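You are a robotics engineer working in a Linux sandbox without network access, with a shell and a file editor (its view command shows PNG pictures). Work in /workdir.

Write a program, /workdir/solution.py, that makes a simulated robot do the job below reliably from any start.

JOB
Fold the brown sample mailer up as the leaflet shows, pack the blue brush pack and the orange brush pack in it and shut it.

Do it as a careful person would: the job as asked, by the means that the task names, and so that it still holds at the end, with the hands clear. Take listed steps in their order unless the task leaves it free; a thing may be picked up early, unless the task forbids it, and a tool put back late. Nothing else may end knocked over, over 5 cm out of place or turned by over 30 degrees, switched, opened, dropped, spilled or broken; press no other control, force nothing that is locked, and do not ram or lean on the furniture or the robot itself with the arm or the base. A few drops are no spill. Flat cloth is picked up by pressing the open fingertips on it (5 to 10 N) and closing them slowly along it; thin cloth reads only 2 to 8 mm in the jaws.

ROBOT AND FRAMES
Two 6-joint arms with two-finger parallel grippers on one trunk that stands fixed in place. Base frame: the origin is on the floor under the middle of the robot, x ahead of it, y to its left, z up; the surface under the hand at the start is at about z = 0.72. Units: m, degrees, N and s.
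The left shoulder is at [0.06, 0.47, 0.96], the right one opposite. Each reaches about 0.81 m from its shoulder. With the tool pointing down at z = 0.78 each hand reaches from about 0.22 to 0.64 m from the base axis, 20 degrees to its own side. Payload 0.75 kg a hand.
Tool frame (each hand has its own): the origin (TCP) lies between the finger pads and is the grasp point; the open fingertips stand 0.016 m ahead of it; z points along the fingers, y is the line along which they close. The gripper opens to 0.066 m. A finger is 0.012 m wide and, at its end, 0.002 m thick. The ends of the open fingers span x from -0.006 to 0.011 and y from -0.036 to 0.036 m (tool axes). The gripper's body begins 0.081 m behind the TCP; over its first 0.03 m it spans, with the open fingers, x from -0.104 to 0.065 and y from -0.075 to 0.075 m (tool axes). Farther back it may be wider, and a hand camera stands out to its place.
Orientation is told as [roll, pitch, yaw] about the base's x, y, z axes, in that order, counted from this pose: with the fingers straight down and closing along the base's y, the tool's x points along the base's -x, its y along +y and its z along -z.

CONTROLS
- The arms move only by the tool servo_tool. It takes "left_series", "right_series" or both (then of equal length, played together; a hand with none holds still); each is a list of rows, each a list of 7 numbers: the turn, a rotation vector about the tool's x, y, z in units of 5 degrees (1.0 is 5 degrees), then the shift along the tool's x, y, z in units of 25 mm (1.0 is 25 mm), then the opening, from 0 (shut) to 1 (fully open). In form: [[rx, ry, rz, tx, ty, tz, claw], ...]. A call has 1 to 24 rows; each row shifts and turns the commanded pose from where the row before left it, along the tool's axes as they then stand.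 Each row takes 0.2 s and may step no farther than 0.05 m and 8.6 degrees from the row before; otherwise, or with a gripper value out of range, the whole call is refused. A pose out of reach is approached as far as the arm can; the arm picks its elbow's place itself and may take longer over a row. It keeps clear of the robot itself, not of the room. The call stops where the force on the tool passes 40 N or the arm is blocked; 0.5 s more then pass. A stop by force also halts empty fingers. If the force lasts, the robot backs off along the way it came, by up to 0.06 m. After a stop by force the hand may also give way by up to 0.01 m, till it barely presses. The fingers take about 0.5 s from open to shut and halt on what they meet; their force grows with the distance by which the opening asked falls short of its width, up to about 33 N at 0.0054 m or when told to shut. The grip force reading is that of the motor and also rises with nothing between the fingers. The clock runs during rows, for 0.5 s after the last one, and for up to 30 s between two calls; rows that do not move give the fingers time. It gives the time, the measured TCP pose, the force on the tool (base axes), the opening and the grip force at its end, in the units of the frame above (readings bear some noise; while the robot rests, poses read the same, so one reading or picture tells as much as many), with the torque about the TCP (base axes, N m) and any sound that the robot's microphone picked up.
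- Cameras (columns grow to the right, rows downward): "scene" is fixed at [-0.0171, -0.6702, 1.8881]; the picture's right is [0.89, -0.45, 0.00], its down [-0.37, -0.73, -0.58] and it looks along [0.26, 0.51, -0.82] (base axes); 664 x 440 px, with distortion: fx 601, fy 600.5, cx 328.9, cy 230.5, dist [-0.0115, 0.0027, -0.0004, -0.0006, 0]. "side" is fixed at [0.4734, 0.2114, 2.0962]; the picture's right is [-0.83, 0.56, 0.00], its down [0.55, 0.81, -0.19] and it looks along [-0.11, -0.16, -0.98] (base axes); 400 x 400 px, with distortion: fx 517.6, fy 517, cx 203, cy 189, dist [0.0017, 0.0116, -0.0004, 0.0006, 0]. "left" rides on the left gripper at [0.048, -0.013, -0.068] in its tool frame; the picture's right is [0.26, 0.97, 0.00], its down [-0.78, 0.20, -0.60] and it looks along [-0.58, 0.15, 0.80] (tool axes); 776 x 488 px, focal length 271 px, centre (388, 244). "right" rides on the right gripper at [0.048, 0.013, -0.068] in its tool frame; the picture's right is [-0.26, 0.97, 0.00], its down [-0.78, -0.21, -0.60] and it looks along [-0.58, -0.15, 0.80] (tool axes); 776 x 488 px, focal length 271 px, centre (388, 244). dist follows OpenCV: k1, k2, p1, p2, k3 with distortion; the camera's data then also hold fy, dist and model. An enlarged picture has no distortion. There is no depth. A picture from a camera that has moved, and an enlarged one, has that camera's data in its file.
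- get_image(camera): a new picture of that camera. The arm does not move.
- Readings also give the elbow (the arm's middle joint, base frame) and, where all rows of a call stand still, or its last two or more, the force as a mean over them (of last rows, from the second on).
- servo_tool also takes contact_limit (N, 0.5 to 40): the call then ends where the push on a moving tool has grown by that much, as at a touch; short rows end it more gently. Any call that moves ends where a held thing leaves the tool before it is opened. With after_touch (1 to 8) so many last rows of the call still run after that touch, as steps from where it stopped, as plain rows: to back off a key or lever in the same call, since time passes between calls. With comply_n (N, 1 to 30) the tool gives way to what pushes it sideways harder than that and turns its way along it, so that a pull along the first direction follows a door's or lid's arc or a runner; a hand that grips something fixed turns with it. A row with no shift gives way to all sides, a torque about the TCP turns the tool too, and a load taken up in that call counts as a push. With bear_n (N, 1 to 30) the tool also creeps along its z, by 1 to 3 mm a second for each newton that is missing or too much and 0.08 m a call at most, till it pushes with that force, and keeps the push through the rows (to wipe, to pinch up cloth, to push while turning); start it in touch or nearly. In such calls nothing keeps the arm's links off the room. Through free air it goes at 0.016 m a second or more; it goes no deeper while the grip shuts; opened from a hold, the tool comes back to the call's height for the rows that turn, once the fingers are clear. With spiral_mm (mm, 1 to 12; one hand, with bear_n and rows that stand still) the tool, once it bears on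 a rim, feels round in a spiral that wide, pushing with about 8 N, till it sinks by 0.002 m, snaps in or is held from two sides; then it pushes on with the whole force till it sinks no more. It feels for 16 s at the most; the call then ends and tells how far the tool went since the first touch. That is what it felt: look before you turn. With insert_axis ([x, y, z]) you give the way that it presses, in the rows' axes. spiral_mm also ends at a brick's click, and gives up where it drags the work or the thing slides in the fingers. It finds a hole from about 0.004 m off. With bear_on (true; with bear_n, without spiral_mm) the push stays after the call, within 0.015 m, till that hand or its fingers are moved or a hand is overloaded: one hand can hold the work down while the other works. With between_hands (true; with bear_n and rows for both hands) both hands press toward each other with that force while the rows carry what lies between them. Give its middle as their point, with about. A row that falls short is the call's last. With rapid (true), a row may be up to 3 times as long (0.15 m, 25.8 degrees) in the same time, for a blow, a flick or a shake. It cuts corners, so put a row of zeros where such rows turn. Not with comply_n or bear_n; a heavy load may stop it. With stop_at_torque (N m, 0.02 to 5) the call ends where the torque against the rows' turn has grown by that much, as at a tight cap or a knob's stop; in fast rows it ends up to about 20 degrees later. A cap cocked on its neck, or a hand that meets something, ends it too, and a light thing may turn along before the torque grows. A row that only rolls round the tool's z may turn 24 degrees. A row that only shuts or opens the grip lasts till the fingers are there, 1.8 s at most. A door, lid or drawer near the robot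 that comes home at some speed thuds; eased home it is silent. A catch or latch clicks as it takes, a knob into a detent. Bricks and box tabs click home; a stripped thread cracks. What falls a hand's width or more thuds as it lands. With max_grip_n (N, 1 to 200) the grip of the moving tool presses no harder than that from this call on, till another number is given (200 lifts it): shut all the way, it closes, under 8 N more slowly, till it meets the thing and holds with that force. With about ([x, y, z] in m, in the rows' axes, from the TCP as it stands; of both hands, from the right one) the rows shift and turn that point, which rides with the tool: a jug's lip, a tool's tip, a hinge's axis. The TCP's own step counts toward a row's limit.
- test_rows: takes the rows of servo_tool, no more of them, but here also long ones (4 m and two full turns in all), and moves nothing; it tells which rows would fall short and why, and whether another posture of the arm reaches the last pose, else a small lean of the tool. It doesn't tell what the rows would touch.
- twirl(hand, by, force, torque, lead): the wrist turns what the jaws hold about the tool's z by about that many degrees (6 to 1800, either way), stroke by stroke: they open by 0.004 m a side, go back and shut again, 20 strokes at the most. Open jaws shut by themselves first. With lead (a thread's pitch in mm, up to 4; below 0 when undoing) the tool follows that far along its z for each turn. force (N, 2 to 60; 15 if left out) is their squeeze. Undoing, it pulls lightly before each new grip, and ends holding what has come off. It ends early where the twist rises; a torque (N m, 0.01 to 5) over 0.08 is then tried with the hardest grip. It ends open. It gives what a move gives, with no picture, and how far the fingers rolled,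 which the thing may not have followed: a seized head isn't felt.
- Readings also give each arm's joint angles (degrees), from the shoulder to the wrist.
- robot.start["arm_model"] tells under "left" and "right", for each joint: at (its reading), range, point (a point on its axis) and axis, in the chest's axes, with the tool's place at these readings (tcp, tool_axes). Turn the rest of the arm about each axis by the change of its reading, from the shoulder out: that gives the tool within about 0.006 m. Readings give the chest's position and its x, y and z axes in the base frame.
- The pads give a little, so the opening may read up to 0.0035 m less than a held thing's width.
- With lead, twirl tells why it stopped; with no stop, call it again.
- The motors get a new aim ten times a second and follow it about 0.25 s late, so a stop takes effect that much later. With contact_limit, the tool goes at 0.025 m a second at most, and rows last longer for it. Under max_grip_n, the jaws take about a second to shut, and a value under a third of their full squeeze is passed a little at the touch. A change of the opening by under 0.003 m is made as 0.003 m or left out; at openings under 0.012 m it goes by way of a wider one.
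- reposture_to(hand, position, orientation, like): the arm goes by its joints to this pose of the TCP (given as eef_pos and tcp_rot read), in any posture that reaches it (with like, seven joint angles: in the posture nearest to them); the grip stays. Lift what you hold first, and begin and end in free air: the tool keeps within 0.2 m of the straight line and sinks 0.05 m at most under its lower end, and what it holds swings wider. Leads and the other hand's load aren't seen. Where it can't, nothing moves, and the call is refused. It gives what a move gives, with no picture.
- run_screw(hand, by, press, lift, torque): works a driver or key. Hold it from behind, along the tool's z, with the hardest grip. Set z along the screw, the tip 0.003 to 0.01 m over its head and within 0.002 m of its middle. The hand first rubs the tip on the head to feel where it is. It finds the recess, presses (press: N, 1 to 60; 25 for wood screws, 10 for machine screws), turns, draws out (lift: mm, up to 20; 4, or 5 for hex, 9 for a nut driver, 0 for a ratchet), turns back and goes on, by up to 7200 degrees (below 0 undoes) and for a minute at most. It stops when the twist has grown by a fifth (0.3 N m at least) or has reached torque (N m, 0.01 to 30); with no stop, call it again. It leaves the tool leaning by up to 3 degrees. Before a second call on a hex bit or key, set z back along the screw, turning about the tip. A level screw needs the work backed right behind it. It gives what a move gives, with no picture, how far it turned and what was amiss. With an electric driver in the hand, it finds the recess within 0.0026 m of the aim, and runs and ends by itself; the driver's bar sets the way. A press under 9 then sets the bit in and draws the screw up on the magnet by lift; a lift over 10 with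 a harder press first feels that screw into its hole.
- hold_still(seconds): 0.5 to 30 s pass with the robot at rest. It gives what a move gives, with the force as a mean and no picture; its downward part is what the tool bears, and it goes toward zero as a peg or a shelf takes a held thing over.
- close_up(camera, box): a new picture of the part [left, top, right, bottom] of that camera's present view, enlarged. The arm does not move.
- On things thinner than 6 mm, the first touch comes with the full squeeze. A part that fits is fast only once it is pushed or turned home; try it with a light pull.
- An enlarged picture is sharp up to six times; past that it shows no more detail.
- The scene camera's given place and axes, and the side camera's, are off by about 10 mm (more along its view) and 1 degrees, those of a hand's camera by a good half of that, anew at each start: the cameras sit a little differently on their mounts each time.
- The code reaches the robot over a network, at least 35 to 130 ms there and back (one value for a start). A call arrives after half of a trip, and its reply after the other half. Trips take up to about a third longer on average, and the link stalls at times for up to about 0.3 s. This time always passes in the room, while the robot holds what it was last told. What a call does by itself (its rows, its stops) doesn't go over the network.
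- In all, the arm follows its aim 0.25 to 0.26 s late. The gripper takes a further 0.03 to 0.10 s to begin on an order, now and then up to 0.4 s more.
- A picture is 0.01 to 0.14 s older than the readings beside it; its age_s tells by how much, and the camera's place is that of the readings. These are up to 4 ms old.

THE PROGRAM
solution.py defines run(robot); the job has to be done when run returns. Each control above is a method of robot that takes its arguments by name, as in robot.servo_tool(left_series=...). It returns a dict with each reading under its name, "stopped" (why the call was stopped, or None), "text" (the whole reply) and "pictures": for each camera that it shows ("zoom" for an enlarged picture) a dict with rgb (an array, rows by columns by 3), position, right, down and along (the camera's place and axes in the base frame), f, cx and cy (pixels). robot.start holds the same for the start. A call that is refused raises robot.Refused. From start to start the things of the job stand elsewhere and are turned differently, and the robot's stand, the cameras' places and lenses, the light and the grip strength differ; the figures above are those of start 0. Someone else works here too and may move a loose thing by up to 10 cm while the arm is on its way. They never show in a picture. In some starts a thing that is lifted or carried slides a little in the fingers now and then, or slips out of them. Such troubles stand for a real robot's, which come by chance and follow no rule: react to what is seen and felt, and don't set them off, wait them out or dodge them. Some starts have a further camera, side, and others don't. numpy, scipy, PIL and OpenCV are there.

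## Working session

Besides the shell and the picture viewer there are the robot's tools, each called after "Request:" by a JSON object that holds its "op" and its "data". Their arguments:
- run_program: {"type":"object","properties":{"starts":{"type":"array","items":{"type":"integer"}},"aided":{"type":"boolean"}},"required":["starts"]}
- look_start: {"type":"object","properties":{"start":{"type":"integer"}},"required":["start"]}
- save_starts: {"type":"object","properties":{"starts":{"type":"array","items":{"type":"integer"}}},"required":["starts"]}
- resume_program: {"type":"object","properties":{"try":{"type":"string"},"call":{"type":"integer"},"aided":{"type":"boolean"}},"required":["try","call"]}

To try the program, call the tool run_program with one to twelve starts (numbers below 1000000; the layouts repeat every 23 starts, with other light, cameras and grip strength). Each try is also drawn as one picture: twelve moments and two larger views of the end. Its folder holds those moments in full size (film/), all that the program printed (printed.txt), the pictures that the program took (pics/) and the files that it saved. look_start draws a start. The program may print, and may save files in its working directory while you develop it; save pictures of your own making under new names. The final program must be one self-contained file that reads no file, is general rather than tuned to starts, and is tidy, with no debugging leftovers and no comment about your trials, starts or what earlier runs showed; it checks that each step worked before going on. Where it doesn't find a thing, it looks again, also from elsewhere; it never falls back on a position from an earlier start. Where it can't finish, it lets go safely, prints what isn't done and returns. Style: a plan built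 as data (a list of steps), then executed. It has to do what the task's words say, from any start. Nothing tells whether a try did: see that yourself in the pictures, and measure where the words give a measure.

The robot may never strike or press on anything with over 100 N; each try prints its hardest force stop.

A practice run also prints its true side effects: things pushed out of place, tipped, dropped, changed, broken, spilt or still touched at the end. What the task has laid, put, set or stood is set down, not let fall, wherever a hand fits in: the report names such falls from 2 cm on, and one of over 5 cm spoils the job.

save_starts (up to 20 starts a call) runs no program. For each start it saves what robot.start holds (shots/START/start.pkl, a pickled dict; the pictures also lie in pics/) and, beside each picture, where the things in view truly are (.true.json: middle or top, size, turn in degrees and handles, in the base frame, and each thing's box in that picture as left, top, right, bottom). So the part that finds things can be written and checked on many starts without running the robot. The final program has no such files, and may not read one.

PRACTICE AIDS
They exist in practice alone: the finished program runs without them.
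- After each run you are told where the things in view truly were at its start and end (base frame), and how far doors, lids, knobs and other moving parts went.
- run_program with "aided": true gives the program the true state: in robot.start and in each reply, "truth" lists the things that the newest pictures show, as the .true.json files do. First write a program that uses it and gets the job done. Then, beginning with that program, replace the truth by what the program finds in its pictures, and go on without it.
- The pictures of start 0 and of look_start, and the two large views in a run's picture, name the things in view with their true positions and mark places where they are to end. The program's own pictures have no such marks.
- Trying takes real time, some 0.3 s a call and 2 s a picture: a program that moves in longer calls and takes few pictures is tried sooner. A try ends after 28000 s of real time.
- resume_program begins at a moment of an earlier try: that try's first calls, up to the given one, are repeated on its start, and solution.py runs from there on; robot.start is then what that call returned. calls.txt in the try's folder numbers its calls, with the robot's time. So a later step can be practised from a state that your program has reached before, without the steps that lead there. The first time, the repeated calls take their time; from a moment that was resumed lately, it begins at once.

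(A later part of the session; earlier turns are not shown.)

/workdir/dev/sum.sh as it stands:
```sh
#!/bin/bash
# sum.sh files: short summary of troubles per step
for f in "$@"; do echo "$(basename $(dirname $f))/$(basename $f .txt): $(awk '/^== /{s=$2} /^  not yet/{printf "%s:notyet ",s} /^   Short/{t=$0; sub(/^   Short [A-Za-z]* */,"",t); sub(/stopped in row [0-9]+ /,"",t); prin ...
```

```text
truly, at the end (base frame, m): brown sample mailer middle [0.339, 0.15, 0.721], turned -85.0 degrees; blue brush pack middle [0.369, 0.16, 0.732], turned -85.0 degrees; brown sample mailer inside top [0.343, 0.15, 0.723], turned -85.0 degrees; orange brush pack middle [0.33, 0.152, 0.732], turned -86.0 degrees; brown sample mailer left wall top middle [0.332, 0.239, 0.785], turned to 80.8 degrees (shut 90.0, open 0.0); brown sample mailer left back ear middle [0.36, 0.242, 0.751], turned to 89.5 degrees (shut 90.0, open 0.0); brown sample mailer left lid wing middle [0.334, 0.229, 0.759], turned to 95.4 degrees (shut 90.0, open 0.0); brown sample mailer left outer wall middle [0.331, 0.243, 0.753], turned to 89.6 degrees (shut 90.0, open 0.0); brown sample mailer left inner wall middle [0.332, 0.236, 0.755], turned to 98.5 degrees (shut 90.0, open 0.0); brown sample mailer left front ear middle [0.302, 0.237, 0.752], turned to 89.5 degrees (shut 90.0, open 0.0); brown sample mailer lid middle [0.339, 0.15, 0.782], turned to 91.5 degrees (shut 90.0, open 0.0); brown sample mailer back wall middle [0.39, 0.154, 0.753], turned to 91.2 degrees (shut 90.0, open 0.0); brown sample mailer tuck flap middle [0.29, 0.145, 0.752], turned to 88.1 degrees (shut 90.0, open 0.0); brown sample mailer front wall middle [0.287, 0.145, 0.753], turned to 89.2 degrees (shut 90.0, open 0.0); brown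 sample mailer right wall top middle [0.347, 0.06, 0.785], turned to 82.4 degrees (shut 90.0, open 0.0)
truly, parts that move: brown sample mailer back wall turns from 90 (shut) to 0 (open) degrees: -0 at the start, -0 to 146.3 on the way, 91.2 at the end; brown sample mailer right outer wall turns from 90 (shut) to 0 (open) degrees: -0 at the start, -1 to 90.4 on the way, 89.6 at the end; brown sample mailer front wall turns from 90 (shut) to 0 (open) degrees: 0 at the start, 0 to 128.6 on the way, 89.2 at the end; brown sample mailer right back ear turns from 90 (shut) to 0 (open) degrees: 0 at the start, -23.4 to 157.9 on the way, 89.5 at the end; brown sample mailer right inner wall turns from 90 (shut) to 0 (open) degrees: -0 at the start, -0.1 to 110.3 on the way, 96.9 at the end; brown sample mailer right front ear turns from 90 (shut) to 0 (open) degrees: -0 at the start, -0 to 156.2 on the way, 89.4 at the end; brown sample mailer right wall top turns from 90 (shut) to 0 (open) degrees: -0 at the start, -0.4 to 99.3 on the way, 82.4 at the end; brown sample mailer lid turns from 90 (shut) to 0 (open) degrees: -0 at the start, -5.1 to 91.5 on the way, 91.5 at the end

start 97: the program ran to its end; ended at 1601 s after 734 calls; force stops 0; side effects: blue brush pack was let fall 3 cm into its place; picture: runs/059_start97/film.png
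truly, at the start (base frame, m): brown sample mailer middle [0.321, 0.132, 0.721], turned -107.0 degrees; blue brush pack middle [0.418, -0.19, 0.733], turned 144.0 degrees; brown sample mailer inside top [0.325, 0.131, 0.723], turned -107.0 degrees; orange brush pack middle [0.465, -0.126, 0.733], turned 144.0 degrees; brown sample mailer right inner wall middle [0.265, -0.053, 0.721], turned to -0.0 degrees (shut 90.0, open 0.0); brown sample mailer right wall top middle [0.275, -0.021, 0.721], turned to -0.0 degrees (shut 90.0, open 0.0); brown sample mailer right back ear middle [0.366, 0.001, 0.721], turned to 0.0 degrees (shut 90.0, open 0.0); black sample tray middle [0.441, -0.158, 0.724], turned 54.0 degrees; brown sample mailer right outer wall middle [0.285, 0.013, 0.721], turned to -0.0 degrees (shut 90.0, open 0.0); brown sample mailer left back ear middle [0.432, 0.216, 0.721], turned to 0.0 degrees (shut 90.0, open 0.0); brown sample mailer left outer wall middle [0.358, 0.252, 0.721], turned to -0.0 degrees (shut 90.0, open 0.0); brown sample mailer right lid wing middle [0.448, -0.016, 0.721], turned to 0.0 degrees (shut 90.0, open 0.0); brown sample mailer back wall middle [0.401, 0.108, 0.721], turned to -0.0 degrees (shut 90.0, open 0.0); brown sample mailer left wall top middle [0.368, 0.285, 0.721], turned to -0.0 degrees (shut 90.0, open 0.0); brown sample mailer left front ear middle [0.276, 0.264, 0.721], turned to -0.0 degrees (shut 90.0, open 0.0); brown sample mailer front wall middle [0.242, 0.157, 0.721], turned to 0.0 degrees (shut 90.0, open 0.0)
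truly, at the end (base frame, m): brown sample mailer middle [0.339, 0.163, 0.721], turned -80.0 degrees; blue brush pack middle [0.368, 0.173, 0.732], turned 100.0 degrees; brown sample mailer inside top [0.343, 0.164, 0.723], turned -80.0 degrees; orange brush pack middle [0.33, 0.166, 0.74], turned 100.0 degrees; blue work t-shirt middle [0.455, 0.703, 0.774], its own corners (two of the hem, then the upper outer ends) [[0.494, 0.782, 0.722], [0.453, 0.738, 0.721], [0.401, 0.786, 0.746], [0.437, 0.78, 0.721]], the middle of its top edge [0.447, 0.686, 0.813], 10% lying open; brown sample mailer left wall top middle [0.324, 0.252, 0.785], turned to 80.7 degrees (shut 90.0, open 0.0); brown sample mailer left outer wall middle [0.323, 0.255, 0.753], turned to 89.6 degrees (shut 90.0, open 0.0); brown sample mailer left back ear middle [0.352, 0.256, 0.751], turned to 89.5 degrees (shut 90.0, open 0.0); brown sample mailer left inner wall middle [0.324, 0.248, 0.755], turned to 98.6 degrees (shut 90.0, open 0.0); brown sample mailer left lid wing middle [0.327, 0.242, 0.759], turned to 93.9 degrees (shut 90.0, open 0.0); brown sample mailer left front ear middle [0.295, 0.247, 0.752], turned to 89.5 degrees (shut 90.0, open 0.0)
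truly, parts that move: brown sample mailer right inner wall turns from 90 (shut) to 0 (open) degrees: -0 at the start, -0.1 to 111 on the way, 97 at the end; brown sample mailer right wall top turns from 90 (shut) to 0 (open) degrees: -0 at the start, -0.4 to 99 on the way, 82.3 at the end; brown sample mailer right back ear turns from 90 (shut) to 0 (open) degrees: 0 at the start, -23.2 to 159.8 on the way, 89.5 at the end; brown sample mailer right outer wall turns from 90 (shut) to 0 (open) degrees: -0 at the start, -0.8 to 90.4 on the way, 89.6 at the end; brown sample mailer left back ear turns from 90 (shut) to 0 (open) degrees: 0 at the start, -24 to 160.2 on the way, 89.5 at the end; brown sample mailer left outer wall turns from 90 (shut) to 0 (open) degrees: -0 at the start, -0.7 to 90.5 on the way, 89.6 at the end; brown sample mailer right lid wing turns from 90 (shut) to 0 (open) degrees: 0 at the start, -0.8 to 162.5 on the way, 95.3 at the end; brown sample mailer back wall turns from 90 (shut) to 0 (open) degrees: -0 at the start, -0 to 146.2 on the way, 91.2 at the end

start 98: the program ran to its end; ended at 1473 s after 694 calls; force stops 2, the hardest at 40 N; side effects: blue brush pack was let fall 3 cm into its place; picture: runs/059_start98/film.png
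truly, at the start (base frame, m): brown sample mailer middle [0.352, 0.166, 0.721], turned -126.0 degrees; blue brush pack middle [0.414, -0.196, 0.733], turned -71.0 degrees; brown sample mailer inside top [0.356, 0.164, 0.723], turned -126.0 degrees; orange brush pack middle [0.338, -0.221, 0.733], turned -71.0 degrees; brown sample mailer front wall middle [0.285, 0.215, 0.721], turned to 0.0 degrees (shut 90.0, open 0.0); brown sample mailer left outer wall middle [0.426, 0.267, 0.721], turned to -0.0 degrees (shut 90.0, open 0.0); brown sample mailer left front ear middle [0.353, 0.305, 0.721], turned to -0.0 degrees (shut 90.0, open 0.0); brown sample mailer back wall middle [0.419, 0.117, 0.721], turned to -0.0 degrees (shut 90.0, open 0.0); brown sample mailer left wall top middle [0.447, 0.295, 0.721], turned to -0.0 degrees (shut 90.0, open 0.0); brown sample mailer right lid wing middle [0.423, -0.016, 0.721], turned to 0.0 degrees (shut 90.0, open 0.0); black sample tray middle [0.376, -0.209, 0.724], turned -161.0 degrees; brown sample mailer left back ear middle [0.485, 0.209, 0.721], turned to 0.0 degrees (shut 90.0, open 0.0); brown sample mailer right back ear middle [0.352, 0.027, 0.721], turned to 0.0 degrees (shut 90.0, open 0.0); brown sample mailer right inner wall middle [0.238, 0.009, 0.721], turned to -0.0 degrees (shut 90.0, open 0.0); brown sample mailer left inner wall middle [0.467, 0.322, 0.721], turned to -0.0 degrees (shut 90.0, open 0.0); brown sample mailer right wall top middle [0.258, 0.037, 0.721], turned to -0.0 degrees (shut 90.0, open 0.0)
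truly, at the end (base frame, m): brown sample mailer middle [0.333, 0.153, 0.721], turned -83.0 degrees; blue brush pack middle [0.363, 0.162, 0.732], turned -83.0 degrees; brown sample mailer inside top [0.337, 0.154, 0.723], turned -83.0 degrees; orange brush pack middle [0.324, 0.152, 0.74], turned -83.0 degrees; brown sample mailer left wall top middle [0.322, 0.243, 0.785], turned to 81.0 degrees (shut 90.0, open 0.0); brown sample mailer lid middle [0.333, 0.153, 0.782], turned to 91.5 degrees (shut 90.0, open 0.0)
truly, parts that move: brown sample mailer front wall turns from 90 (shut) to 0 (open) degrees: 0 at the start, 0 to 123 on the way, 89.2 at the end; brown sample mailer left outer wall turns from 90 (shut) to 0 (open) degrees: -0 at the start, -0.4 to 90.5 on the way, 89.6 at the end; brown sample mailer left front ear turns from 90 (shut) to 0 (open) degrees: -0 at the start, -0 to 156.4 on the way, 89.5 at the end; brown sample mailer back wall turns from 90 (shut) to 0 (open) degrees: -0 at the start, -0.1 to 147.4 on the way, 91.2 at the end; brown sample mailer left wall top turns from 90 (shut) to 0 (open) degrees: -0 at the start, -0 to 98.5 on the way, 81 at the end; brown sample mailer right lid wing turns from 90 (shut) to 0 (open) degrees: 0 at the start, -0.9 to 162.5 on the way, 92.7 at the end; brown sample mailer left back ear turns from 90 (shut) to 0 (open) degrees: 0 at the start, -27.2 to 160.5 on the way, 89.5 at the end; brown sample mailer right back ear turns from 90 (shut) to 0 (open) degrees: 0 at the start, -26.6 to 154.1 on the way, 89.4 at the end

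start 100: the program ran to its end; ended at 1392 s after 607 calls; force stops 0; side effects: blue brush pack was let fall 2 cm into its place; picture: runs/059_start100/film.png
truly, at the start (base frame, m): brown sample mailer middle [0.464, 0.268, 0.721], turned -73.0 degrees; blue brush pack middle [0.56, -0.065, 0.733], turned -92.0 degrees; brown sample mailer inside top [0.468, 0.269, 0.723], turned -73.0 degrees; orange brush pack middle [0.48, -0.063, 0.733], turned -92.0 degrees; brown sample mailer left front ear middle [0.353, 0.352, 0.721], turned to -0.0 degrees (shut 90.0, open 0.0); brown sample mailer front wall middle [0.385, 0.244, 0.721], turned to 0.0 degrees (shut 90.0, open 0.0); brown sample mailer left outer wall middle [0.428, 0.387, 0.721], turned to -0.0 degrees (shut 90.0, open 0.0); brown sample mailer left wall top middle [0.418, 0.421, 0.721], turned to -0.0 degrees (shut 90.0, open 0.0); brown sample mailer left inner wall middle [0.408, 0.453, 0.721], turned to -0.0 degrees (shut 90.0, open 0.0); brown sample mailer left back ear middle [0.51, 0.399, 0.721], turned to 0.0 degrees (shut 90.0, open 0.0); brown sample mailer back wall middle [0.544, 0.292, 0.721], turned to -0.0 degrees (shut 90.0, open 0.0); brown sample mailer right front ear middle [0.419, 0.136, 0.721], turned to -0.0 degrees (shut 90.0, open 0.0); black sample tray middle [0.52, -0.064, 0.724], turned 178.0 degrees; brown sample mailer right inner wall middle [0.52, 0.082, 0.721], turned to -0.0 degrees (shut 90.0, open 0.0); brown sample mailer right outer wall middle [0.5, 0.148, 0.721], turned to -0.0 degrees (shut 90.0, open 0.0); brown sample mailer right wall top middle [0.51, 0.115, 0.721], turned to -0.0 degrees (shut 90.0, open 0.0)
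truly, at the end (base frame, m): brown sample mailer middle [0.346, 0.143, 0.721], turned -87.0 degrees; blue brush pack middle [0.376, 0.152, 0.732], turned -87.0 degrees; brown sample mailer inside top [0.35, 0.143, 0.723], turned -87.0 degrees; orange brush pack middle [0.338, 0.145, 0.74], turned -87.0 degrees; brown sample mailer left wall top middle [0.341, 0.233, 0.785], turned to 82.9 degrees (shut 90.0, open 0.0); brown sample mailer left lid wing middle [0.343, 0.223, 0.759], turned to 95.1 degrees (shut 90.0, open 0.0); brown sample mailer lid middle [0.346, 0.143, 0.782], turned to 91.5 degrees (shut 90.0, open 0.0); brown sample mailer left inner wall middle [0.341, 0.229, 0.755], turned to 96.4 degrees (shut 90.0, open 0.0); brown sample mailer left outer wall middle [0.341, 0.236, 0.753], turned to 89.6 degrees (shut 90.0, open 0.0); brown sample mailer left back ear middle [0.369, 0.234, 0.751], turned to 89.5 degrees (shut 90.0, open 0.0); brown sample mailer left front ear middle [0.312, 0.231, 0.752], turned to 89.4 degrees (shut 90.0, open 0.0); brown sample mailer back wall middle [0.397, 0.146, 0.753], turned to 91.2 degrees (shut 90.0, open 0.0); brown sample mailer front wall middle [0.294, 0.14, 0.753], turned to 89.2 degrees (shut 90.0, open 0.0); brown sample mailer tuck flap middle [0.297, 0.14, 0.752], turned to 88.1 degrees (shut 90.0, open 0.0); brown sample mailer right wall top middle [0.351, 0.053, 0.785], turned to 85.9 degrees (shut 90.0, open 0.0); brown sample mailer right lid wing middle [0.352, 0.063, 0.759], turned to 94.9 degrees (shut 90.0, open 0.0)
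truly, parts that move: brown sample mailer left front ear turns from 90 (shut) to 0 (open) degrees: -0 at the start, -1 to 157.3 on the way, 89.4 at the end; brown sample mailer front wall turns from 90 (shut) to 0 (open) degrees: 0 at the start, 0 to 128.9 on the way, 89.2 at the end; brown sample mailer left outer wall turns from 90 (shut) to 0 (open) degrees: -0 at the start, -1.4 to 90.4 on the way, 89.6 at the end; brown sample mailer left wall top turns from 90 (shut) to 0 (open) degrees: -0 at the start, -0.1 to 98.2 on the way, 82.9 at the end; brown sample mailer left inner wall turns from 90 (shut) to 0 (open) degrees: -0 at the start, -0.1 to 111.2 on the way, 96.4 at the end; brown sample mailer left back ear turns from 90 (shut) to 0 (open) degrees: 0 at the start, -27.3 to 163.1 on the way, 89.5 at the end; brown sample mailer back wall turns from 90 (shut) to 0 (open) degrees: -0 at the start, -0 to 147.2 on the way, 91.2 at the end; brown sample mailer right front ear turns from 90 (shut) to 0 (open) degrees: -0 at the start, -0 to 159.8 on the way, 89.4 at the end

start 102: the program ran to its end; ended at 1323 s after 589 calls; force stops 0; side effects: none; picture: runs/059_start102/film.png
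truly, at the start (base frame, m): brown sample mailer middle [0.342, 0.155, 0.721], turned -82.0 degrees; blue brush pack middle [0.382, -0.258, 0.733], turned 79.0 degrees; brown sample mailer inside top [0.346, 0.155, 0.723], turned -82.0 degrees; orange brush pack middle [0.46, -0.272, 0.733], turned 79.0 degrees; brown sample mailer back wall middle [0.424, 0.166, 0.721], turned to -0.0 degrees (shut 90.0, open 0.0); brown sample mailer right back ear middle [0.438, 0.055, 0.721], turned to 0.0 degrees (shut 90.0, open 0.0); brown sample mailer right outer wall middle [0.359, 0.031, 0.721], turned to -0.0 degrees (shut 90.0, open 0.0); brown sample mailer lid middle [0.505, 0.178, 0.721], turned to -0.0 degrees (shut 90.0, open 0.0); brown sample mailer front wall middle [0.26, 0.143, 0.721], turned to 0.0 degrees (shut 90.0, open 0.0); brown sample mailer left back ear middle [0.407, 0.277, 0.721], turned to 0.0 degrees (shut 90.0, open 0.0); brown sample mailer left outer wall middle [0.324, 0.278, 0.721], turned to -0.0 degrees (shut 90.0, open 0.0); black sample tray middle [0.421, -0.265, 0.724], turned -11.0 degrees; brown sample mailer right lid wing middle [0.519, 0.074, 0.721], turned to 0.0 degrees (shut 90.0, open 0.0); brown sample mailer right wall top middle [0.364, -0.004, 0.721], turned to -0.0 degrees (shut 90.0, open 0.0); brown sample mailer right front ear middle [0.277, 0.032, 0.721], turned to -0.0 degrees (shut 90.0, open 0.0); brown sample mailer left lid wing middle [0.49, 0.282, 0.721], turned to 0.0 degrees (shut 90.0, open 0.0)
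truly, at the end (base frame, m): brown sample mailer middle [0.331, 0.152, 0.721], turned -86.0 degrees; blue brush pack middle [0.361, 0.158, 0.732], turned 94.0 degrees; brown sample mailer inside top [0.335, 0.152, 0.723], turned -86.0 degrees; orange brush pack middle [0.322, 0.151, 0.74], turned 94.0 degrees; brown sample mailer left wall top middle [0.324, 0.242, 0.785], turned to 78.5 degrees (shut 90.0, open 0.0); brown sample mailer lid middle [0.331, 0.152, 0.782], turned to 91.5 degrees (shut 90.0, open 0.0); brown sample mailer left lid wing middle [0.326, 0.232, 0.759], turned to 95.8 degrees (shut 90.0, open 0.0); brown sample mailer left inner wall middle [0.324, 0.238, 0.755], turned to 100.7 degrees (shut 90.0, open 0.0); brown sample mailer left outer wall middle [0.324, 0.245, 0.753], turned to 89.7 degrees (shut 90.0, open 0.0); brown sample mailer left front ear middle [0.295, 0.24, 0.752], turned to 89.5 degrees (shut 90.0, open 0.0); brown sample mailer back wall middle [0.382, 0.156, 0.753], turned to 91.2 degrees (shut 90.0, open 0.0); brown sample mailer front wall middle [0.279, 0.148, 0.753], turned to 89.2 degrees (shut 90.0, open 0.0); brown sample mailer tuck flap middle [0.282, 0.148, 0.752], turned to 88.1 degrees (shut 90.0, open 0.0); brown sample mailer right wall top middle [0.338, 0.062, 0.785], turned to 83.8 degrees (shut 90.0, open 0.0); black sample tray middle [0.421, -0.265, 0.724], turned -11.0 degrees; brown sample mailer right lid wing middle [0.339, 0.073, 0.759], turned to 95.7 degrees (shut 90.0, open 0.0)
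truly, parts that move: brown sample mailer back wall turns from 90 (shut) to 0 (open) degrees: -0 at the start, -0 to 142.7 on the way, 91.2 at the end; brown sample mailer right back ear turns from 90 (shut) to 0 (open) degrees: 0 at the start, -13.6 to 159.3 on the way, 89.5 at the end; brown sample mailer right outer wall turns from 90 (shut) to 0 (open) degrees: -0 at the start, -0.6 to 90.4 on the way, 89.6 at the end; brown sample mailer lid turns from 90 (shut) to 0 (open) degrees: -0 at the start, -5.4 to 91.5 on the way, 91.5 at the end; brown sample mailer front wall turns from 90 (shut) to 0 (open) degrees: 0 at the start, 0 to 128.4 on the way, 89.2 at the end; brown sample mailer left back ear turns from 90 (shut) to 0 (open) degrees: 0 at the start, -15.9 to 158 on the way, 89.5 at the end; brown sample mailer left outer wall turns from 90 (shut) to 0 (open) degrees: -0 at the start, -1.7 to 90.6 on the way, 89.7 at the end; brown sample mailer right lid wing turns from 90 (shut) to 0 (open) degrees: 0 at the start, 0 to 163.5 on the way, 95.7 at the end

start 103: the program ran to its end; ended at 1400 s after 627 calls; force stops 1, the hardest at 40 N; side effects: none; picture: runs/059_start103/film.png
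truly, at the start (base frame, m): brown sample mailer middle [0.322, 0.207, 0.721], turned -103.0 degrees; blue brush pack middle [0.394, -0.184, 0.733], turned 171.0 degrees; brown sample mailer inside top [0.326, 0.206, 0.723], turned -103.0 degrees; orange brush pack middle [0.406, -0.105, 0.733], turned 171.0 degrees; brown sample mailer left back ear middle [0.427, 0.297, 0.721], turned to 0.0 degrees (shut 90.0, open 0.0); brown sample mailer back wall middle [0.403, 0.187, 0.721], turned to -0.0 degrees (shut 90.0, open 0.0); brown sample mailer left outer wall middle [0.351, 0.328, 0.721], turned to -0.0 degrees (shut 90.0, open 0.0); brown sample mailer left lid wing middle [0.506, 0.271, 0.721], turned to 0.0 degrees (shut 90.0, open 0.0); brown sample mailer lid middle [0.482, 0.168, 0.721], turned to -0.0 degrees (shut 90.0, open 0.0); brown sample mailer left wall top middle [0.359, 0.362, 0.721], turned to -0.0 degrees (shut 90.0, open 0.0); brown sample mailer left inner wall middle [0.367, 0.395, 0.721], turned to -0.0 degrees (shut 90.0, open 0.0); brown sample mailer left front ear middle [0.269, 0.335, 0.721], turned to -0.0 degrees (shut 90.0, open 0.0); brown sample mailer front wall middle [0.241, 0.226, 0.721], turned to 0.0 degrees (shut 90.0, open 0.0); brown sample mailer right back ear middle [0.375, 0.078, 0.721], turned to 0.0 degrees (shut 90.0, open 0.0); brown sample mailer tuck flap middle [0.557, 0.15, 0.721], turned to -0.0 degrees (shut 90.0, open 0.0); brown sample mailer right lid wing middle [0.457, 0.066, 0.721], turned to 0.0 degrees (shut 90.0, open 0.0)
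truly, at the end (base frame, m): brown sample mailer middle [0.335, 0.158, 0.721], turned -88.0 degrees; blue brush pack middle [0.365, 0.164, 0.732], turned -87.0 degrees; brown sample mailer inside top [0.339, 0.158, 0.723], turned -88.0 degrees; orange brush pack middle [0.326, 0.164, 0.74], turned 93.0 degrees; brown sample mailer left wall top middle [0.332, 0.248, 0.785], turned to 83.1 degrees (shut 90.0, open 0.0); brown sample mailer left back ear middle [0.36, 0.249, 0.751], turned to 89.5 degrees (shut 90.0, open 0.0); brown sample mailer left lid wing middle [0.333, 0.238, 0.759], turned to 94.6 degrees (shut 90.0, open 0.0); brown sample mailer left outer wall middle [0.331, 0.252, 0.753], turned to 89.6 degrees (shut 90.0, open 0.0); brown sample mailer left inner wall middle [0.332, 0.244, 0.755], turned to 96.2 degrees (shut 90.0, open 0.0); brown sample mailer left front ear middle [0.302, 0.247, 0.752], turned to 89.4 degrees (shut 90.0, open 0.0); brown sample mailer lid middle [0.335, 0.158, 0.782], turned to 91.5 degrees (shut 90.0, open 0.0); brown sample mailer back wall middle [0.386, 0.16, 0.753], turned to 91.2 degrees (shut 90.0, open 0.0); brown sample mailer tuck flap middle [0.286, 0.156, 0.752], turned to 88.1 degrees (shut 90.0, open 0.0); brown sample mailer front wall middle [0.283, 0.156, 0.753], turned to 89.2 degrees (shut 90.0, open 0.0); brown sample mailer right wall top middle [0.339, 0.068, 0.785], turned to 82.1 degrees (shut 90.0, open 0.0); brown sample mailer right lid wing middle [0.34, 0.078, 0.759], turned to 95.5 degrees (shut 90.0, open 0.0)
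truly, parts that move: brown sample mailer left back ear turns from 90 (shut) to 0 (open) degrees: 0 at the start, -27.8 to 160 on the way, 89.5 at the end; brown sample mailer back wall turns from 90 (shut) to 0 (open) degrees: -0 at the start, -0.2 to 148.1 on the way, 91.2 at the end; brown sample mailer left outer wall turns from 90 (shut) to 0 (open) degrees: -0 at the start, -1.8 to 90.5 on the way, 89.6 at the end; brown sample mailer left lid wing turns from 90 (shut) to 0 (open) degrees: 0 at the start, -0.8 to 161.4 on the way, 94.6 at the end; brown sample mailer lid turns from 90 (shut) to 0 (open) degrees: -0 at the start, -4.8 to 91.5 on the way, 91.5 at the end; brown sample mailer left wall top turns from 90 (shut) to 0 (open) degrees: -0 at the start, -0 to 98.3 on the way, 83.1 at the end; brown sample mailer left inner wall turns from 90 (shut) to 0 (open) degrees: -0 at the start, -0 to 109.7 on the way, 96.2 at the end; brown sample mailer left front ear turns from 90 (shut) to 0 (open) degrees: -0 at the start, -0.8 to 160.8 on the way, 89.4 at the end

start 107: the program ran to its end; ended at 1333 s after 605 calls; force stops 1, the hardest at 40 N; side effects: none; picture: runs/059_start107/film.png
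truly, at the start (base frame, m): brown sample mailer middle [0.373, 0.281, 0.721], turned -94.0 degrees; blue brush pack middle [0.473, -0.163, 0.733], turned 158.0 degrees; brown sample mailer inside top [0.377, 0.28, 0.723], turned -94.0 degrees; orange brush pack middle [0.503, -0.089, 0.733], turned 158.0 degrees; brown sample mailer front wall middle [0.291, 0.286, 0.721], turned to 0.0 degrees (shut 90.0, open 0.0); brown sample mailer back wall middle [0.456, 0.275, 0.721], turned to -0.0 degrees (shut 90.0, open 0.0); brown sample mailer left outer wall middle [0.381, 0.405, 0.721], turned to -0.0 degrees (shut 90.0, open 0.0); brown sample mailer left front ear middle [0.299, 0.398, 0.721], turned to -0.0 degrees (shut 90.0, open 0.0); brown sample mailer left back ear middle [0.462, 0.388, 0.721], turned to 0.0 degrees (shut 90.0, open 0.0); brown sample mailer left wall top middle [0.383, 0.44, 0.721], turned to -0.0 degrees (shut 90.0, open 0.0); brown sample mailer right outer wall middle [0.366, 0.156, 0.721], turned to -0.0 degrees (shut 90.0, open 0.0); brown sample mailer right front ear middle [0.285, 0.173, 0.721], turned to -0.0 degrees (shut 90.0, open 0.0); brown sample mailer left inner wall middle [0.385, 0.474, 0.721], turned to -0.0 degrees (shut 90.0, open 0.0); brown sample mailer right back ear middle [0.448, 0.163, 0.721], turned to 0.0 degrees (shut 90.0, open 0.0); brown sample mailer lid middle [0.537, 0.27, 0.721], turned to -0.0 degrees (shut 90.0, open 0.0); brown sample mailer right inner wall middle [0.361, 0.087, 0.721], turned to -0.0 degrees (shut 90.0, open 0.0)
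truly, at the end (base frame, m): brown sample mailer middle [0.344, 0.146, 0.721], turned -85.0 degrees; blue brush pack middle [0.374, 0.148, 0.732], turned -85.0 degrees; brown sample mailer inside top [0.348, 0.146, 0.723], turned -85.0 degrees; orange brush pack middle [0.34, 0.145, 0.741], turned -85.0 degrees; brown sample mailer left wall top middle [0.335, 0.236, 0.785], turned to 80.6 degrees (shut 90.0, open 0.0); brown sample mailer left back ear middle [0.363, 0.238, 0.751], turned to 89.5 degrees (shut 90.0, open 0.0); brown sample mailer left outer wall middle [0.335, 0.239, 0.753], turned to 89.6 degrees (shut 90.0, open 0.0); brown sample mailer left lid wing middle [0.338, 0.226, 0.759], turned to 94.3 degrees (shut 90.0, open 0.0)
truly, parts that move: brown sample mailer front wall turns from 90 (shut) to 0 (open) degrees: 0 at the start, 0 to 127 on the way, 89.2 at the end; brown sample mailer back wall turns from 90 (shut) to 0 (open) degrees: -0 at the start, -0 to 145.3 on the way, 91.2 at the end; brown sample mailer left outer wall turns from 90 (shut) to 0 (open) degrees: -0 at the start, -1.7 to 90.6 on the way, 89.6 at the end; brown sample mailer left front ear turns from 90 (shut) to 0 (open) degrees: -0 at the start, -0 to 163.8 on the way, 89.5 at the end; brown sample mailer left back ear turns from 90 (shut) to 0 (open) degrees: 0 at the start, -21.8 to 159 on the way, 89.5 at the end; brown sample mailer left wall top turns from 90 (shut) to 0 (open) degrees: -0 at the start, -0.1 to 97.3 on the way, 80.6 at the end; brown sample mailer right outer wall turns from 90 (shut) to 0 (open) degrees: -0 at the start, -2.2 to 90.4 on the way, 89.6 at the end; brown sample mailer right front ear turns from 90 (shut) to 0 (open) degrees: -0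 at the start, -0 to 152.9 on the way, 89.4 at the end

start 109: the program ran to its end; ended at 1381 s after 625 calls; force stops 0; side effects: none; picture: runs/059_start109/film.png
truly, at the start (base frame, m): brown sample mailer middle [0.442, 0.205, 0.721], turned -72.0 degrees; blue brush pack middle [0.534, -0.186, 0.733], turned 120.0 degrees; brown sample mailer inside top [0.446, 0.206, 0.723], turned -72.0 degrees; orange brush pack middle [0.603, -0.146, 0.733], turned 120.0 degrees; brown sample mailer left back ear middle [0.484, 0.338, 0.721], turned to 0.0 degrees (shut 90.0, open 0.0); brown sample mailer left outer wall middle [0.403, 0.324, 0.721], turned to -0.0 degrees (shut 90.0, open 0.0); brown sample mailer back wall middle [0.521, 0.231, 0.721], turned to -0.0 degrees (shut 90.0, open 0.0); brown sample mailer left wall top middle [0.392, 0.357, 0.721], turned to -0.0 degrees (shut 90.0, open 0.0); brown sample mailer left lid wing middle [0.565, 0.356, 0.721], turned to 0.0 degrees (shut 90.0, open 0.0); brown sample mailer left inner wall middle [0.381, 0.389, 0.721], turned to -0.0 degrees (shut 90.0, open 0.0); brown sample mailer lid middle [0.598, 0.257, 0.721], turned to -0.0 degrees (shut 90.0, open 0.0); brown sample mailer left front ear middle [0.329, 0.287, 0.721], turned to -0.0 degrees (shut 90.0, open 0.0); brown sample mailer front wall middle [0.363, 0.179, 0.721], turned to 0.0 degrees (shut 90.0, open 0.0); brown sample mailer right back ear middle [0.554, 0.124, 0.721], turned to 0.0 degrees (shut 90.0, open 0.0); brown sample mailer tuck flap middle [0.672, 0.281, 0.721], turned to -0.0 degrees (shut 90.0, open 0.0); brown sample mailer right outer wall middle [0.481, 0.086, 0.721], turned to -0.0 degrees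 (shut 90.0, open 0.0)
truly, at the end (base frame, m): brown sample mailer middle [0.349, 0.149, 0.721], turned -87.0 degrees; blue brush pack middle [0.379, 0.159, 0.732], turned 93.0 degrees; brown sample mailer inside top [0.353, 0.149, 0.723], turned -87.0 degrees; orange brush pack middle [0.342, 0.136, 0.732], turned 93.0 degrees; brown sample mailer left wall top middle [0.344, 0.239, 0.785], turned to 83.9 degrees (shut 90.0, open 0.0); brown sample mailer left lid wing middle [0.345, 0.22, 0.765], turned to 118.8 degrees (shut 90.0, open 0.0); brown sample mailer left back ear middle [0.372, 0.241, 0.751], turned to 89.5 degrees (shut 90.0, open 0.0); brown sample mailer left outer wall middle [0.344, 0.242, 0.753], turned to 89.6 degrees (shut 90.0, open 0.0); brown sample mailer left inner wall middle [0.344, 0.235, 0.755], turned to 95.4 degrees (shut 90.0, open 0.0); brown sample mailer left front ear middle [0.314, 0.238, 0.752], turned to 89.5 degrees (shut 90.0, open 0.0); brown sample mailer lid middle [0.349, 0.149, 0.785], turned to 88.5 degrees (shut 90.0, open 0.0); brown sample mailer back wall middle [0.399, 0.152, 0.753], turned to 91.1 degrees (shut 90.0, open 0.0); brown sample mailer tuck flap middle [0.3, 0.146, 0.757], turned to 91.1 degrees (shut 90.0, open 0.0); brown sample mailer front wall middle [0.297, 0.146, 0.753], turned to 89.2 degrees (shut 90.0, open 0.0); brown sample mailer right wall top middle [0.353, 0.059, 0.785], turned to 85.3 degrees (shut 90.0, open 0.0); brown sample mailer right lid wing middle [0.353, 0.067, 0.762], turned to 90.2 degrees (shut 90.0, open 0.0)
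truly, parts that move: brown sample mailer left back ear turns from 90 (shut) to 0 (open) degrees: 0 at the start, -27.1 to 160 on the way, 89.5 at the end; brown sample mailer left outer wall turns from 90 (shut) to 0 (open) degrees: -0 at the start, -0.3 to 90.5 on the way, 89.6 at the end; brown sample mailer back wall turns from 90 (shut) to 0 (open) degrees: -0 at the start, -0.1 to 147.6 on the way, 91.1 at the end; brown sample mailer left wall top turns from 90 (shut) to 0 (open) degrees: -0 at the start, -0 to 98.7 on the way, 83.9 at the end; brown sample mailer left lid wing turns from 90 (shut) to 0 (open) degrees: 0 at the start, 0 to 161.7 on the way, 118.8 at the end; brown sample mailer left inner wall turns from 90 (shut) to 0 (open) degrees: -0 at the start, -0 to 110 on the way, 95.4 at the end; brown sample mailer lid turns from 90 (shut) to 0 (open) degrees: -0 at the start, -2.9 to 88.6 on the way, 88.5 at the end; brown sample mailer left front ear turns from 90 (shut) to 0 (open) degrees: -0 at the start, -1.5 to 160.1 on the way, 89.5 at the end

start 113: the program ran to its end; ended at 1388 s after 622 calls; force stops 0; side effects: none; picture: runs/059_start113/film.png
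truly, at the start (base frame, m): brown sample mailer middle [0.309, 0.159, 0.721], turned -76.0 degrees; blue brush pack middle [0.461, -0.159, 0.733], turned -50.0 degrees; brown sample mailer inside top [0.312, 0.16, 0.723], turned -76.0 degrees; orange brush pack middle [0.4, -0.21, 0.733], turned -50.0 degrees; black sample tray middle [0.43, -0.184, 0.724], turned -140.0 degrees; brown sample mailer right inner wall middle [0.354, -0.029, 0.721], turned to -0.0 degrees (shut 90.0, open 0.0); brown sample mailer right wall top middle [0.346, 0.004, 0.721], turned to -0.0 degrees (shut 90.0, open 0.0); brown sample mailer right outer wall middle [0.338, 0.037, 0.721], turned to -0.0 degrees (shut 90.0, open 0.0); brown sample mailer right back ear middle [0.414, 0.069, 0.721], turned to 0.0 degrees (shut 90.0, open 0.0); brown sample mailer back wall middle [0.389, 0.179, 0.721], turned to -0.0 degrees (shut 90.0, open 0.0); brown sample mailer right front ear middle [0.256, 0.03, 0.721], turned to -0.0 degrees (shut 90.0, open 0.0); brown sample mailer front wall middle [0.228, 0.14, 0.721], turned to 0.0 degrees (shut 90.0, open 0.0); brown sample mailer lid middle [0.468, 0.198, 0.721], turned to -0.0 degrees (shut 90.0, open 0.0); brown sample mailer left outer wall middle [0.279, 0.28, 0.721], turned to -0.0 degrees (shut 90.0, open 0.0); brown sample mailer left back ear middle [0.361, 0.288, 0.721], turned to 0.0 degrees (shut 90.0, open 0.0); brown sample mailer right lid wing middle [0.493, 0.095, 0.721], turned to 0.0 degrees (shut 90.0, open 0.0)
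truly, at the end (base frame, m): brown sample mailer middle [0.336, 0.154, 0.721], turned -82.0 degrees; blue brush pack middle [0.365, 0.166, 0.732], turned -82.0 degrees; brown sample mailer inside top [0.34, 0.154, 0.723], turned -82.0 degrees; orange brush pack middle [0.329, 0.155, 0.741], turned -82.0 degrees; brown sample mailer left wall top middle [0.323, 0.243, 0.785], turned to 84.1 degrees (shut 90.0, open 0.0); brown sample mailer left back ear middle [0.351, 0.247, 0.751], turned to 89.5 degrees (shut 90.0, open 0.0); brown sample mailer left lid wing middle [0.326, 0.233, 0.759], turned to 94.5 degrees (shut 90.0, open 0.0); brown sample mailer left outer wall middle [0.323, 0.246, 0.753], turned to 89.6 degrees (shut 90.0, open 0.0); brown sample mailer left inner wall middle [0.324, 0.239, 0.755], turned to 95.3 degrees (shut 90.0, open 0.0); brown sample mailer lid middle [0.336, 0.154, 0.782], turned to 91.5 degrees (shut 90.0, open 0.0); brown sample mailer left front ear middle [0.294, 0.239, 0.752], turned to 89.4 degrees (shut 90.0, open 0.0); brown sample mailer back wall middle [0.386, 0.161, 0.753], turned to 91.2 degrees (shut 90.0, open 0.0); brown sample mailer tuck flap middle [0.288, 0.147, 0.752], turned to 88.1 degrees (shut 90.0, open 0.0); brown sample mailer front wall middle [0.285, 0.146, 0.753], turned to 89.2 degrees (shut 90.0, open 0.0); brown sample mailer right wall top middle [0.349, 0.064, 0.785], turned to 87.1 degrees (shut 90.0, open 0.0); brown sample mailer right lid wing middle [0.349, 0.075, 0.759], turned to 94.8 degrees (shut 90.0, open 0.0)
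truly, parts that move: brown sample mailer right inner wall turns from 90 (shut) to 0 (open) degrees: -0 at the start, -0 to 110.5 on the way, 92.3 at the end; brown sample mailer right wall top turns from 90 (shut) to 0 (open) degrees: -0 at the start, -0.4 to 99.1 on the way, 87.1 at the end; brown sample mailer right outer wall turns from 90 (shut) to 0 (open) degrees: -0 at the start, -2.9 to 90.4 on the way, 89.6 at the end; brown sample mailer right back ear turns from 90 (shut) to 0 (open) degrees: 0 at the start, -27.8 to 158.5 on the way, 89.4 at the end; brown sample mailer back wall turns from 90 (shut) to 0 (open) degrees: -0 at the start, -0 to 148.2 on the way, 91.2 at the end; brown sample mailer right front ear turns from 90 (shut) to 0 (open) degrees: -0 at the start, -0 to 154 on the way, 89.4 at the end; brown sample mailer front wall turns from 90 (shut) to 0 (open) degrees: 0 at the start, 0 to 126.9 on the way, 89.2 at the end; brown sample mailer lid turns from 90 (shut) to 0 (open) degrees: -0 at the start, -5.6 to 91.5 on the way, 91.5 at the end

start 114: the program ran to its end; ended at 1478 s after 687 calls; force stops 0; side effects: none; picture: runs/059_start114/film.png
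truly, at the start (base frame, m): brown sample mailer middle [0.376, 0.265, 0.721], turned -95.0 degrees; blue brush pack middle [0.438, -0.039, 0.733], turned -12.0 degrees; brown sample mailer inside top [0.38, 0.265, 0.723], turned -95.0 degrees; orange brush pack middle [0.422, -0.117, 0.733], turned -12.0 degrees; brown sample mailer right inner wall middle [0.36, 0.072, 0.721], turned to -0.0 degrees (shut 90.0, open 0.0); brown sample mailer right wall top middle [0.362, 0.106, 0.721], turned to -0.0 degrees (shut 90.0, open 0.0); black sample tray middle [0.43, -0.078, 0.724], turned -102.0 degrees; brown sample mailer right outer wall middle [0.365, 0.141, 0.721], turned to -0.0 degrees (shut 90.0, open 0.0); brown sample mailer right front ear middle [0.285, 0.16, 0.721], turned to -0.0 degrees (shut 90.0, open 0.0); brown sample mailer right back ear middle [0.448, 0.147, 0.721], turned to 0.0 degrees (shut 90.0, open 0.0); brown sample mailer left back ear middle [0.466, 0.371, 0.721], turned to 0.0 degrees (shut 90.0, open 0.0); brown sample mailer left outer wall middle [0.386, 0.39, 0.721], turned to -0.0 degrees (shut 90.0, open 0.0); brown sample mailer left wall top middle [0.389, 0.425, 0.721], turned to -0.0 degrees (shut 90.0, open 0.0); brown sample mailer left inner wall middle [0.392, 0.459, 0.721], turned to -0.0 degrees (shut 90.0, open 0.0); brown sample mailer left lid wing middle [0.548, 0.356, 0.721], turned to 0.0 degrees (shut 90.0, open 0.0); brown sample mailer back wall middle [0.459, 0.259, 0.721], turned to -0.0 degrees (shut 90.0, open 0.0)
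truly, at the end (base frame, m): brown sample mailer middle [0.336, 0.144, 0.721], turned -86.0 degrees; blue brush pack middle [0.366, 0.154, 0.732], turned 95.0 degrees; brown sample mailer inside top [0.34, 0.145, 0.723], turned -86.0 degrees; orange brush pack middle [0.327, 0.146, 0.74], turned -85.0 degrees; brown sample mailer left wall top middle [0.329, 0.234, 0.785], turned to 82.2 degrees (shut 90.0, open 0.0); brown sample mailer left outer wall middle [0.329, 0.238, 0.753], turned to 89.6 degrees (shut 90.0, open 0.0); brown sample mailer left front ear middle [0.3, 0.232, 0.752], turned to 89.5 degrees (shut 90.0, open 0.0); brown sample mailer left lid wing middle [0.332, 0.224, 0.759], turned to 95.6 degrees (shut 90.0, open 0.0); brown sample mailer left inner wall middle [0.33, 0.23, 0.755], turned to 97.0 degrees (shut 90.0, open 0.0); brown sample mailer left back ear middle [0.358, 0.236, 0.751], turned to 89.5 degrees (shut 90.0, open 0.0); brown sample mailer lid middle [0.337, 0.144, 0.782], turned to 91.5 degrees (shut 90.0, open 0.0); brown sample mailer front wall middle [0.285, 0.14, 0.753], turned to 89.2 degrees (shut 90.0, open 0.0); brown sample mailer tuck flap middle [0.288, 0.141, 0.752], turned to 88.1 degrees (shut 90.0, open 0.0); brown sample mailer back wall middle [0.387, 0.148, 0.753], turned to 91.2 degrees (shut 90.0, open 0.0)
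truly, parts that move: brown sample mailer right inner wall turns from 90 (shut) to 0 (open) degrees: -0 at the start, -0.1 to 109 on the way, 95.7 at the end; brown sample mailer right wall top turns from 90 (shut) to 0 (open) degrees: -0 at the start, -0.4 to 98.8 on the way, 83.6 at the end; brown sample mailer right outer wall turns from 90 (shut) to 0 (open) degrees: -0 at the start, -1.5 to 90.5 on the way, 89.6 at the end; brown sample mailer right front ear turns from 90 (shut) to 0 (open) degrees: -0 at the start, -1 to 149.7 on the way, 89.4 at the end; brown sample mailer right back ear turns from 90 (shut) to 0 (open) degrees: 0 at the start, -22.8 to 159 on the way, 89.5 at the end; brown sample mailer left back ear turns from 90 (shut) to 0 (open) degrees: 0 at the start, -23.6 to 157.7 on the way, 89.5 at the end; brown sample mailer left outer wall turns from 90 (shut) to 0 (open) degrees: -0 at the start, -2.5 to 90.5 on the way, 89.6 at the end; brown sample mailer left wall top turns from 90 (shut) to 0 (open) degrees: -0 at the start, -0 to 89.5 on the way, 82.2 at the end
```

```bash
cd /workdir/dev; W=400 ./sum.sh ../runs/059_start*/log.txt; cat /tmp/all_out.txt | tail -30; wc -l *.py
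```

```text
059_start100/log: 17:[the blue brush pack is not in the jaws [('] later end 1391.5 607 real 3511 @23
059_start102/log: 5:[the mailer has been moved [('hold_by', 101] later end 1322.9 589 real 3529 @23
059_start103/log: 1:[(left hand): the force on the tool passed ] 21:notyet later end 1399.6 627 real 3640 @23
059_start107/log: 1:[(left hand): the force on the tool passed ] later end 1333.0 605 real 3442 @23
059_start109/log: 21:notyet later 23:notyet later 23:notyet later end 1380.6 625 real 3563 @23
059_start113/log: later end 1388.1 622 real 3553 @23
059_start114/log: 0:[the pictures of the mailer disagree [('sur] 8:[no way for the right hand [('hold_by', 101] later end 1478.1 687 real 3806 @23
059_start92/log: 1:notyet later end 1393.6 609 real 3698 @23
059_start94/log: later end 1273.9 581 real 3329 @23
059_start95/log: later end 1324.3 606 real 3431 @23
059_start97/log: 0:[the pictures of the mailer disagree [('sur] 0:[the pictures of the mailer disagree [('sur] 1:[no way for the left hand [('front_wall', 9] later end 1600.7 734 real 3882 @23
059_start98/log: 1:[(left hand): the force on the tool passed ] 1:[(left hand): the force on the tool passed ] 17:[the blue brush pack is not in the jaws [('] 19:[the orange brush pack has been moved [('pa] later end 1472.8 694 real 3762 @23
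    59 aids.py
    11 c1.py
     8 c2.py
     4 c3.py
     1 cals.py
    37 clr.py
    18 cost.py
    24 data.py
    15 drv.py
    17 e1.py
    22 e10.py
    15 e11.py
    29 e12.py
    30 e13.py
    19 e2.py
     8 e20.py
    13 e21.py
    42 e22.py
    18 e23.py
     7 e24.py
    13 e3.py
    14 e4.py
     6 e5.py
    29 e6.py
    18 e7.py
    16 e8.py
    23 e9.py
    24 e_a.py
    48 e_b.py
    19 e_c.py
    10 e_d.py
    44 e_e.py
     8 ed.py
    87 fit.py
    42 flatfit.py
     6 flt.py
    17 g.py
    33 geo.py
     7 go.py
    25 kin.py
    22 lay.py
    22 lay2.py
    28 lay3.py
    53 lib0.py
    30 lib1.py
    84 look.py
    10 main.py
    66 model.py
    12 mont.py
   129 motion.py
    13 off.py
    68 packs.py
    86 plan.py
    20 rect.py
    48 rect2.py
    29 region.py
    29 rem.py
   109 see.py
   204 sim.py
   485 steps.py
   188 steps_old1.py
   188 steps_old2.py
   202 steps_old3.py
    21 t.py
    19 t10.py
    18 t11.py
    18 t12.py
    19 t13.py
    24 t14.py
    20 t2.py
    14 t20.py
    16 t21.py
    45 t22.py
     9 t23.py
    10 t24.py
    12 t25.py
    20 t26.py
    20 t27.py
    14 t28.py
    21 t3.py
    16 t4.py
    12 t5.py
    11 t6.py
    16 t7.py
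    14 t8.py
     8 t9.py
    10 top.py
    66 track.py
    15 x1.py
    13 x10.py
     6 x2.py
     5 x3.py
     1 x4.py
    15 x5.py
    31 x6.py
    14 x7.py
     6 x8.py
     6 x9.py
  3596 total
```

```bash
cd /workdir/dev; cat main.py; cat go.py; cat sum.sh lg.sh
```

```text
def run(robot):
    """carry the plan out, step by step"""
    b=Rig(robot)
    for i,step in enumerate(PLAN):
        print(step.what)
        if not attempt(b,step):
            print('Not done:','; '.join(step.what for step in PLAN[i:])); return back_off(b)
    try: home(b,*HANDS)
    except (Short,robot.Refused): back_off(b)
    print('The mailer is packed and shut.')
"""go.py start|rundir from to [shot-from] [extra files]: build solution.py for a remote test"""
import sys,base64,pickle,glob
w,a,z=sys.argv[1],int(sys.argv[2]),int(sys.argv[3]); shot=int(sys.argv[4]) if len(sys.argv)>4 else a; st=''; start=w
if a:
    d=glob.glob(f'/workdir/runs/{w}*')[0]; f=glob.glob(f'{d}/**/st{a}.pkl',recursive=True)[0]; raw=open(f,'rb').read(); st=base64.b64encode(raw).decode(); start=d.split('start')[-1]; print('resume',d,'call',pickle.loads(raw)[0])
src=''.join(open(f'/workdir/dev/{f}.py').read()+'\n' for f in ['lib0','kin','model','motion','plan','see','look','fit','track','packs','steps','aids']+sys.argv[5:]+['rem'])
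open('/workdir/solution.py','w').write(src+f'STATE={st!r}; FROM={a}; TO={z}; SHOT={shot}; START={int("".join(c for c in start if c.isdigit()))}\n')
#!/bin/bash
# sum.sh files: short summary of troubles per step
for f in "$@"; do echo "$(basename $(dirname $f))/$(basename $f .txt): $(awk '/^== /{s=$2} /^  not yet/{printf "%s:notyet ",s} /^   Short/{t=$0; sub(/^   Short [A-Za-z]* */,"",t); sub(/stopped in row [0-9]+ /,"",t); printf "%s:[%s] ",s,substr(t,1,42)} /^fail/{printf "FAIL "} /^later/{printf "later "} /^end/{printf "%s ",$0} END{printf "@%s",s}' $f | cut -c1-${W:-300})"; done
#!/bin/bash
# lg.sh run start from to
awk -v a=$3 -v z=$4 '/^== /{on=($2>=a&&$2<z)} on' /workdir/runs/$1_start$2/log.txt | grep -v "stops so far" | grep -Ev "${V:-travel|steer}" | sed 's/; the commanded pose is now the measured one//;s/the force on the tool passed its limit at//;s/(the readings are from after the stop)//' | cut -c1-${W:-150}
```

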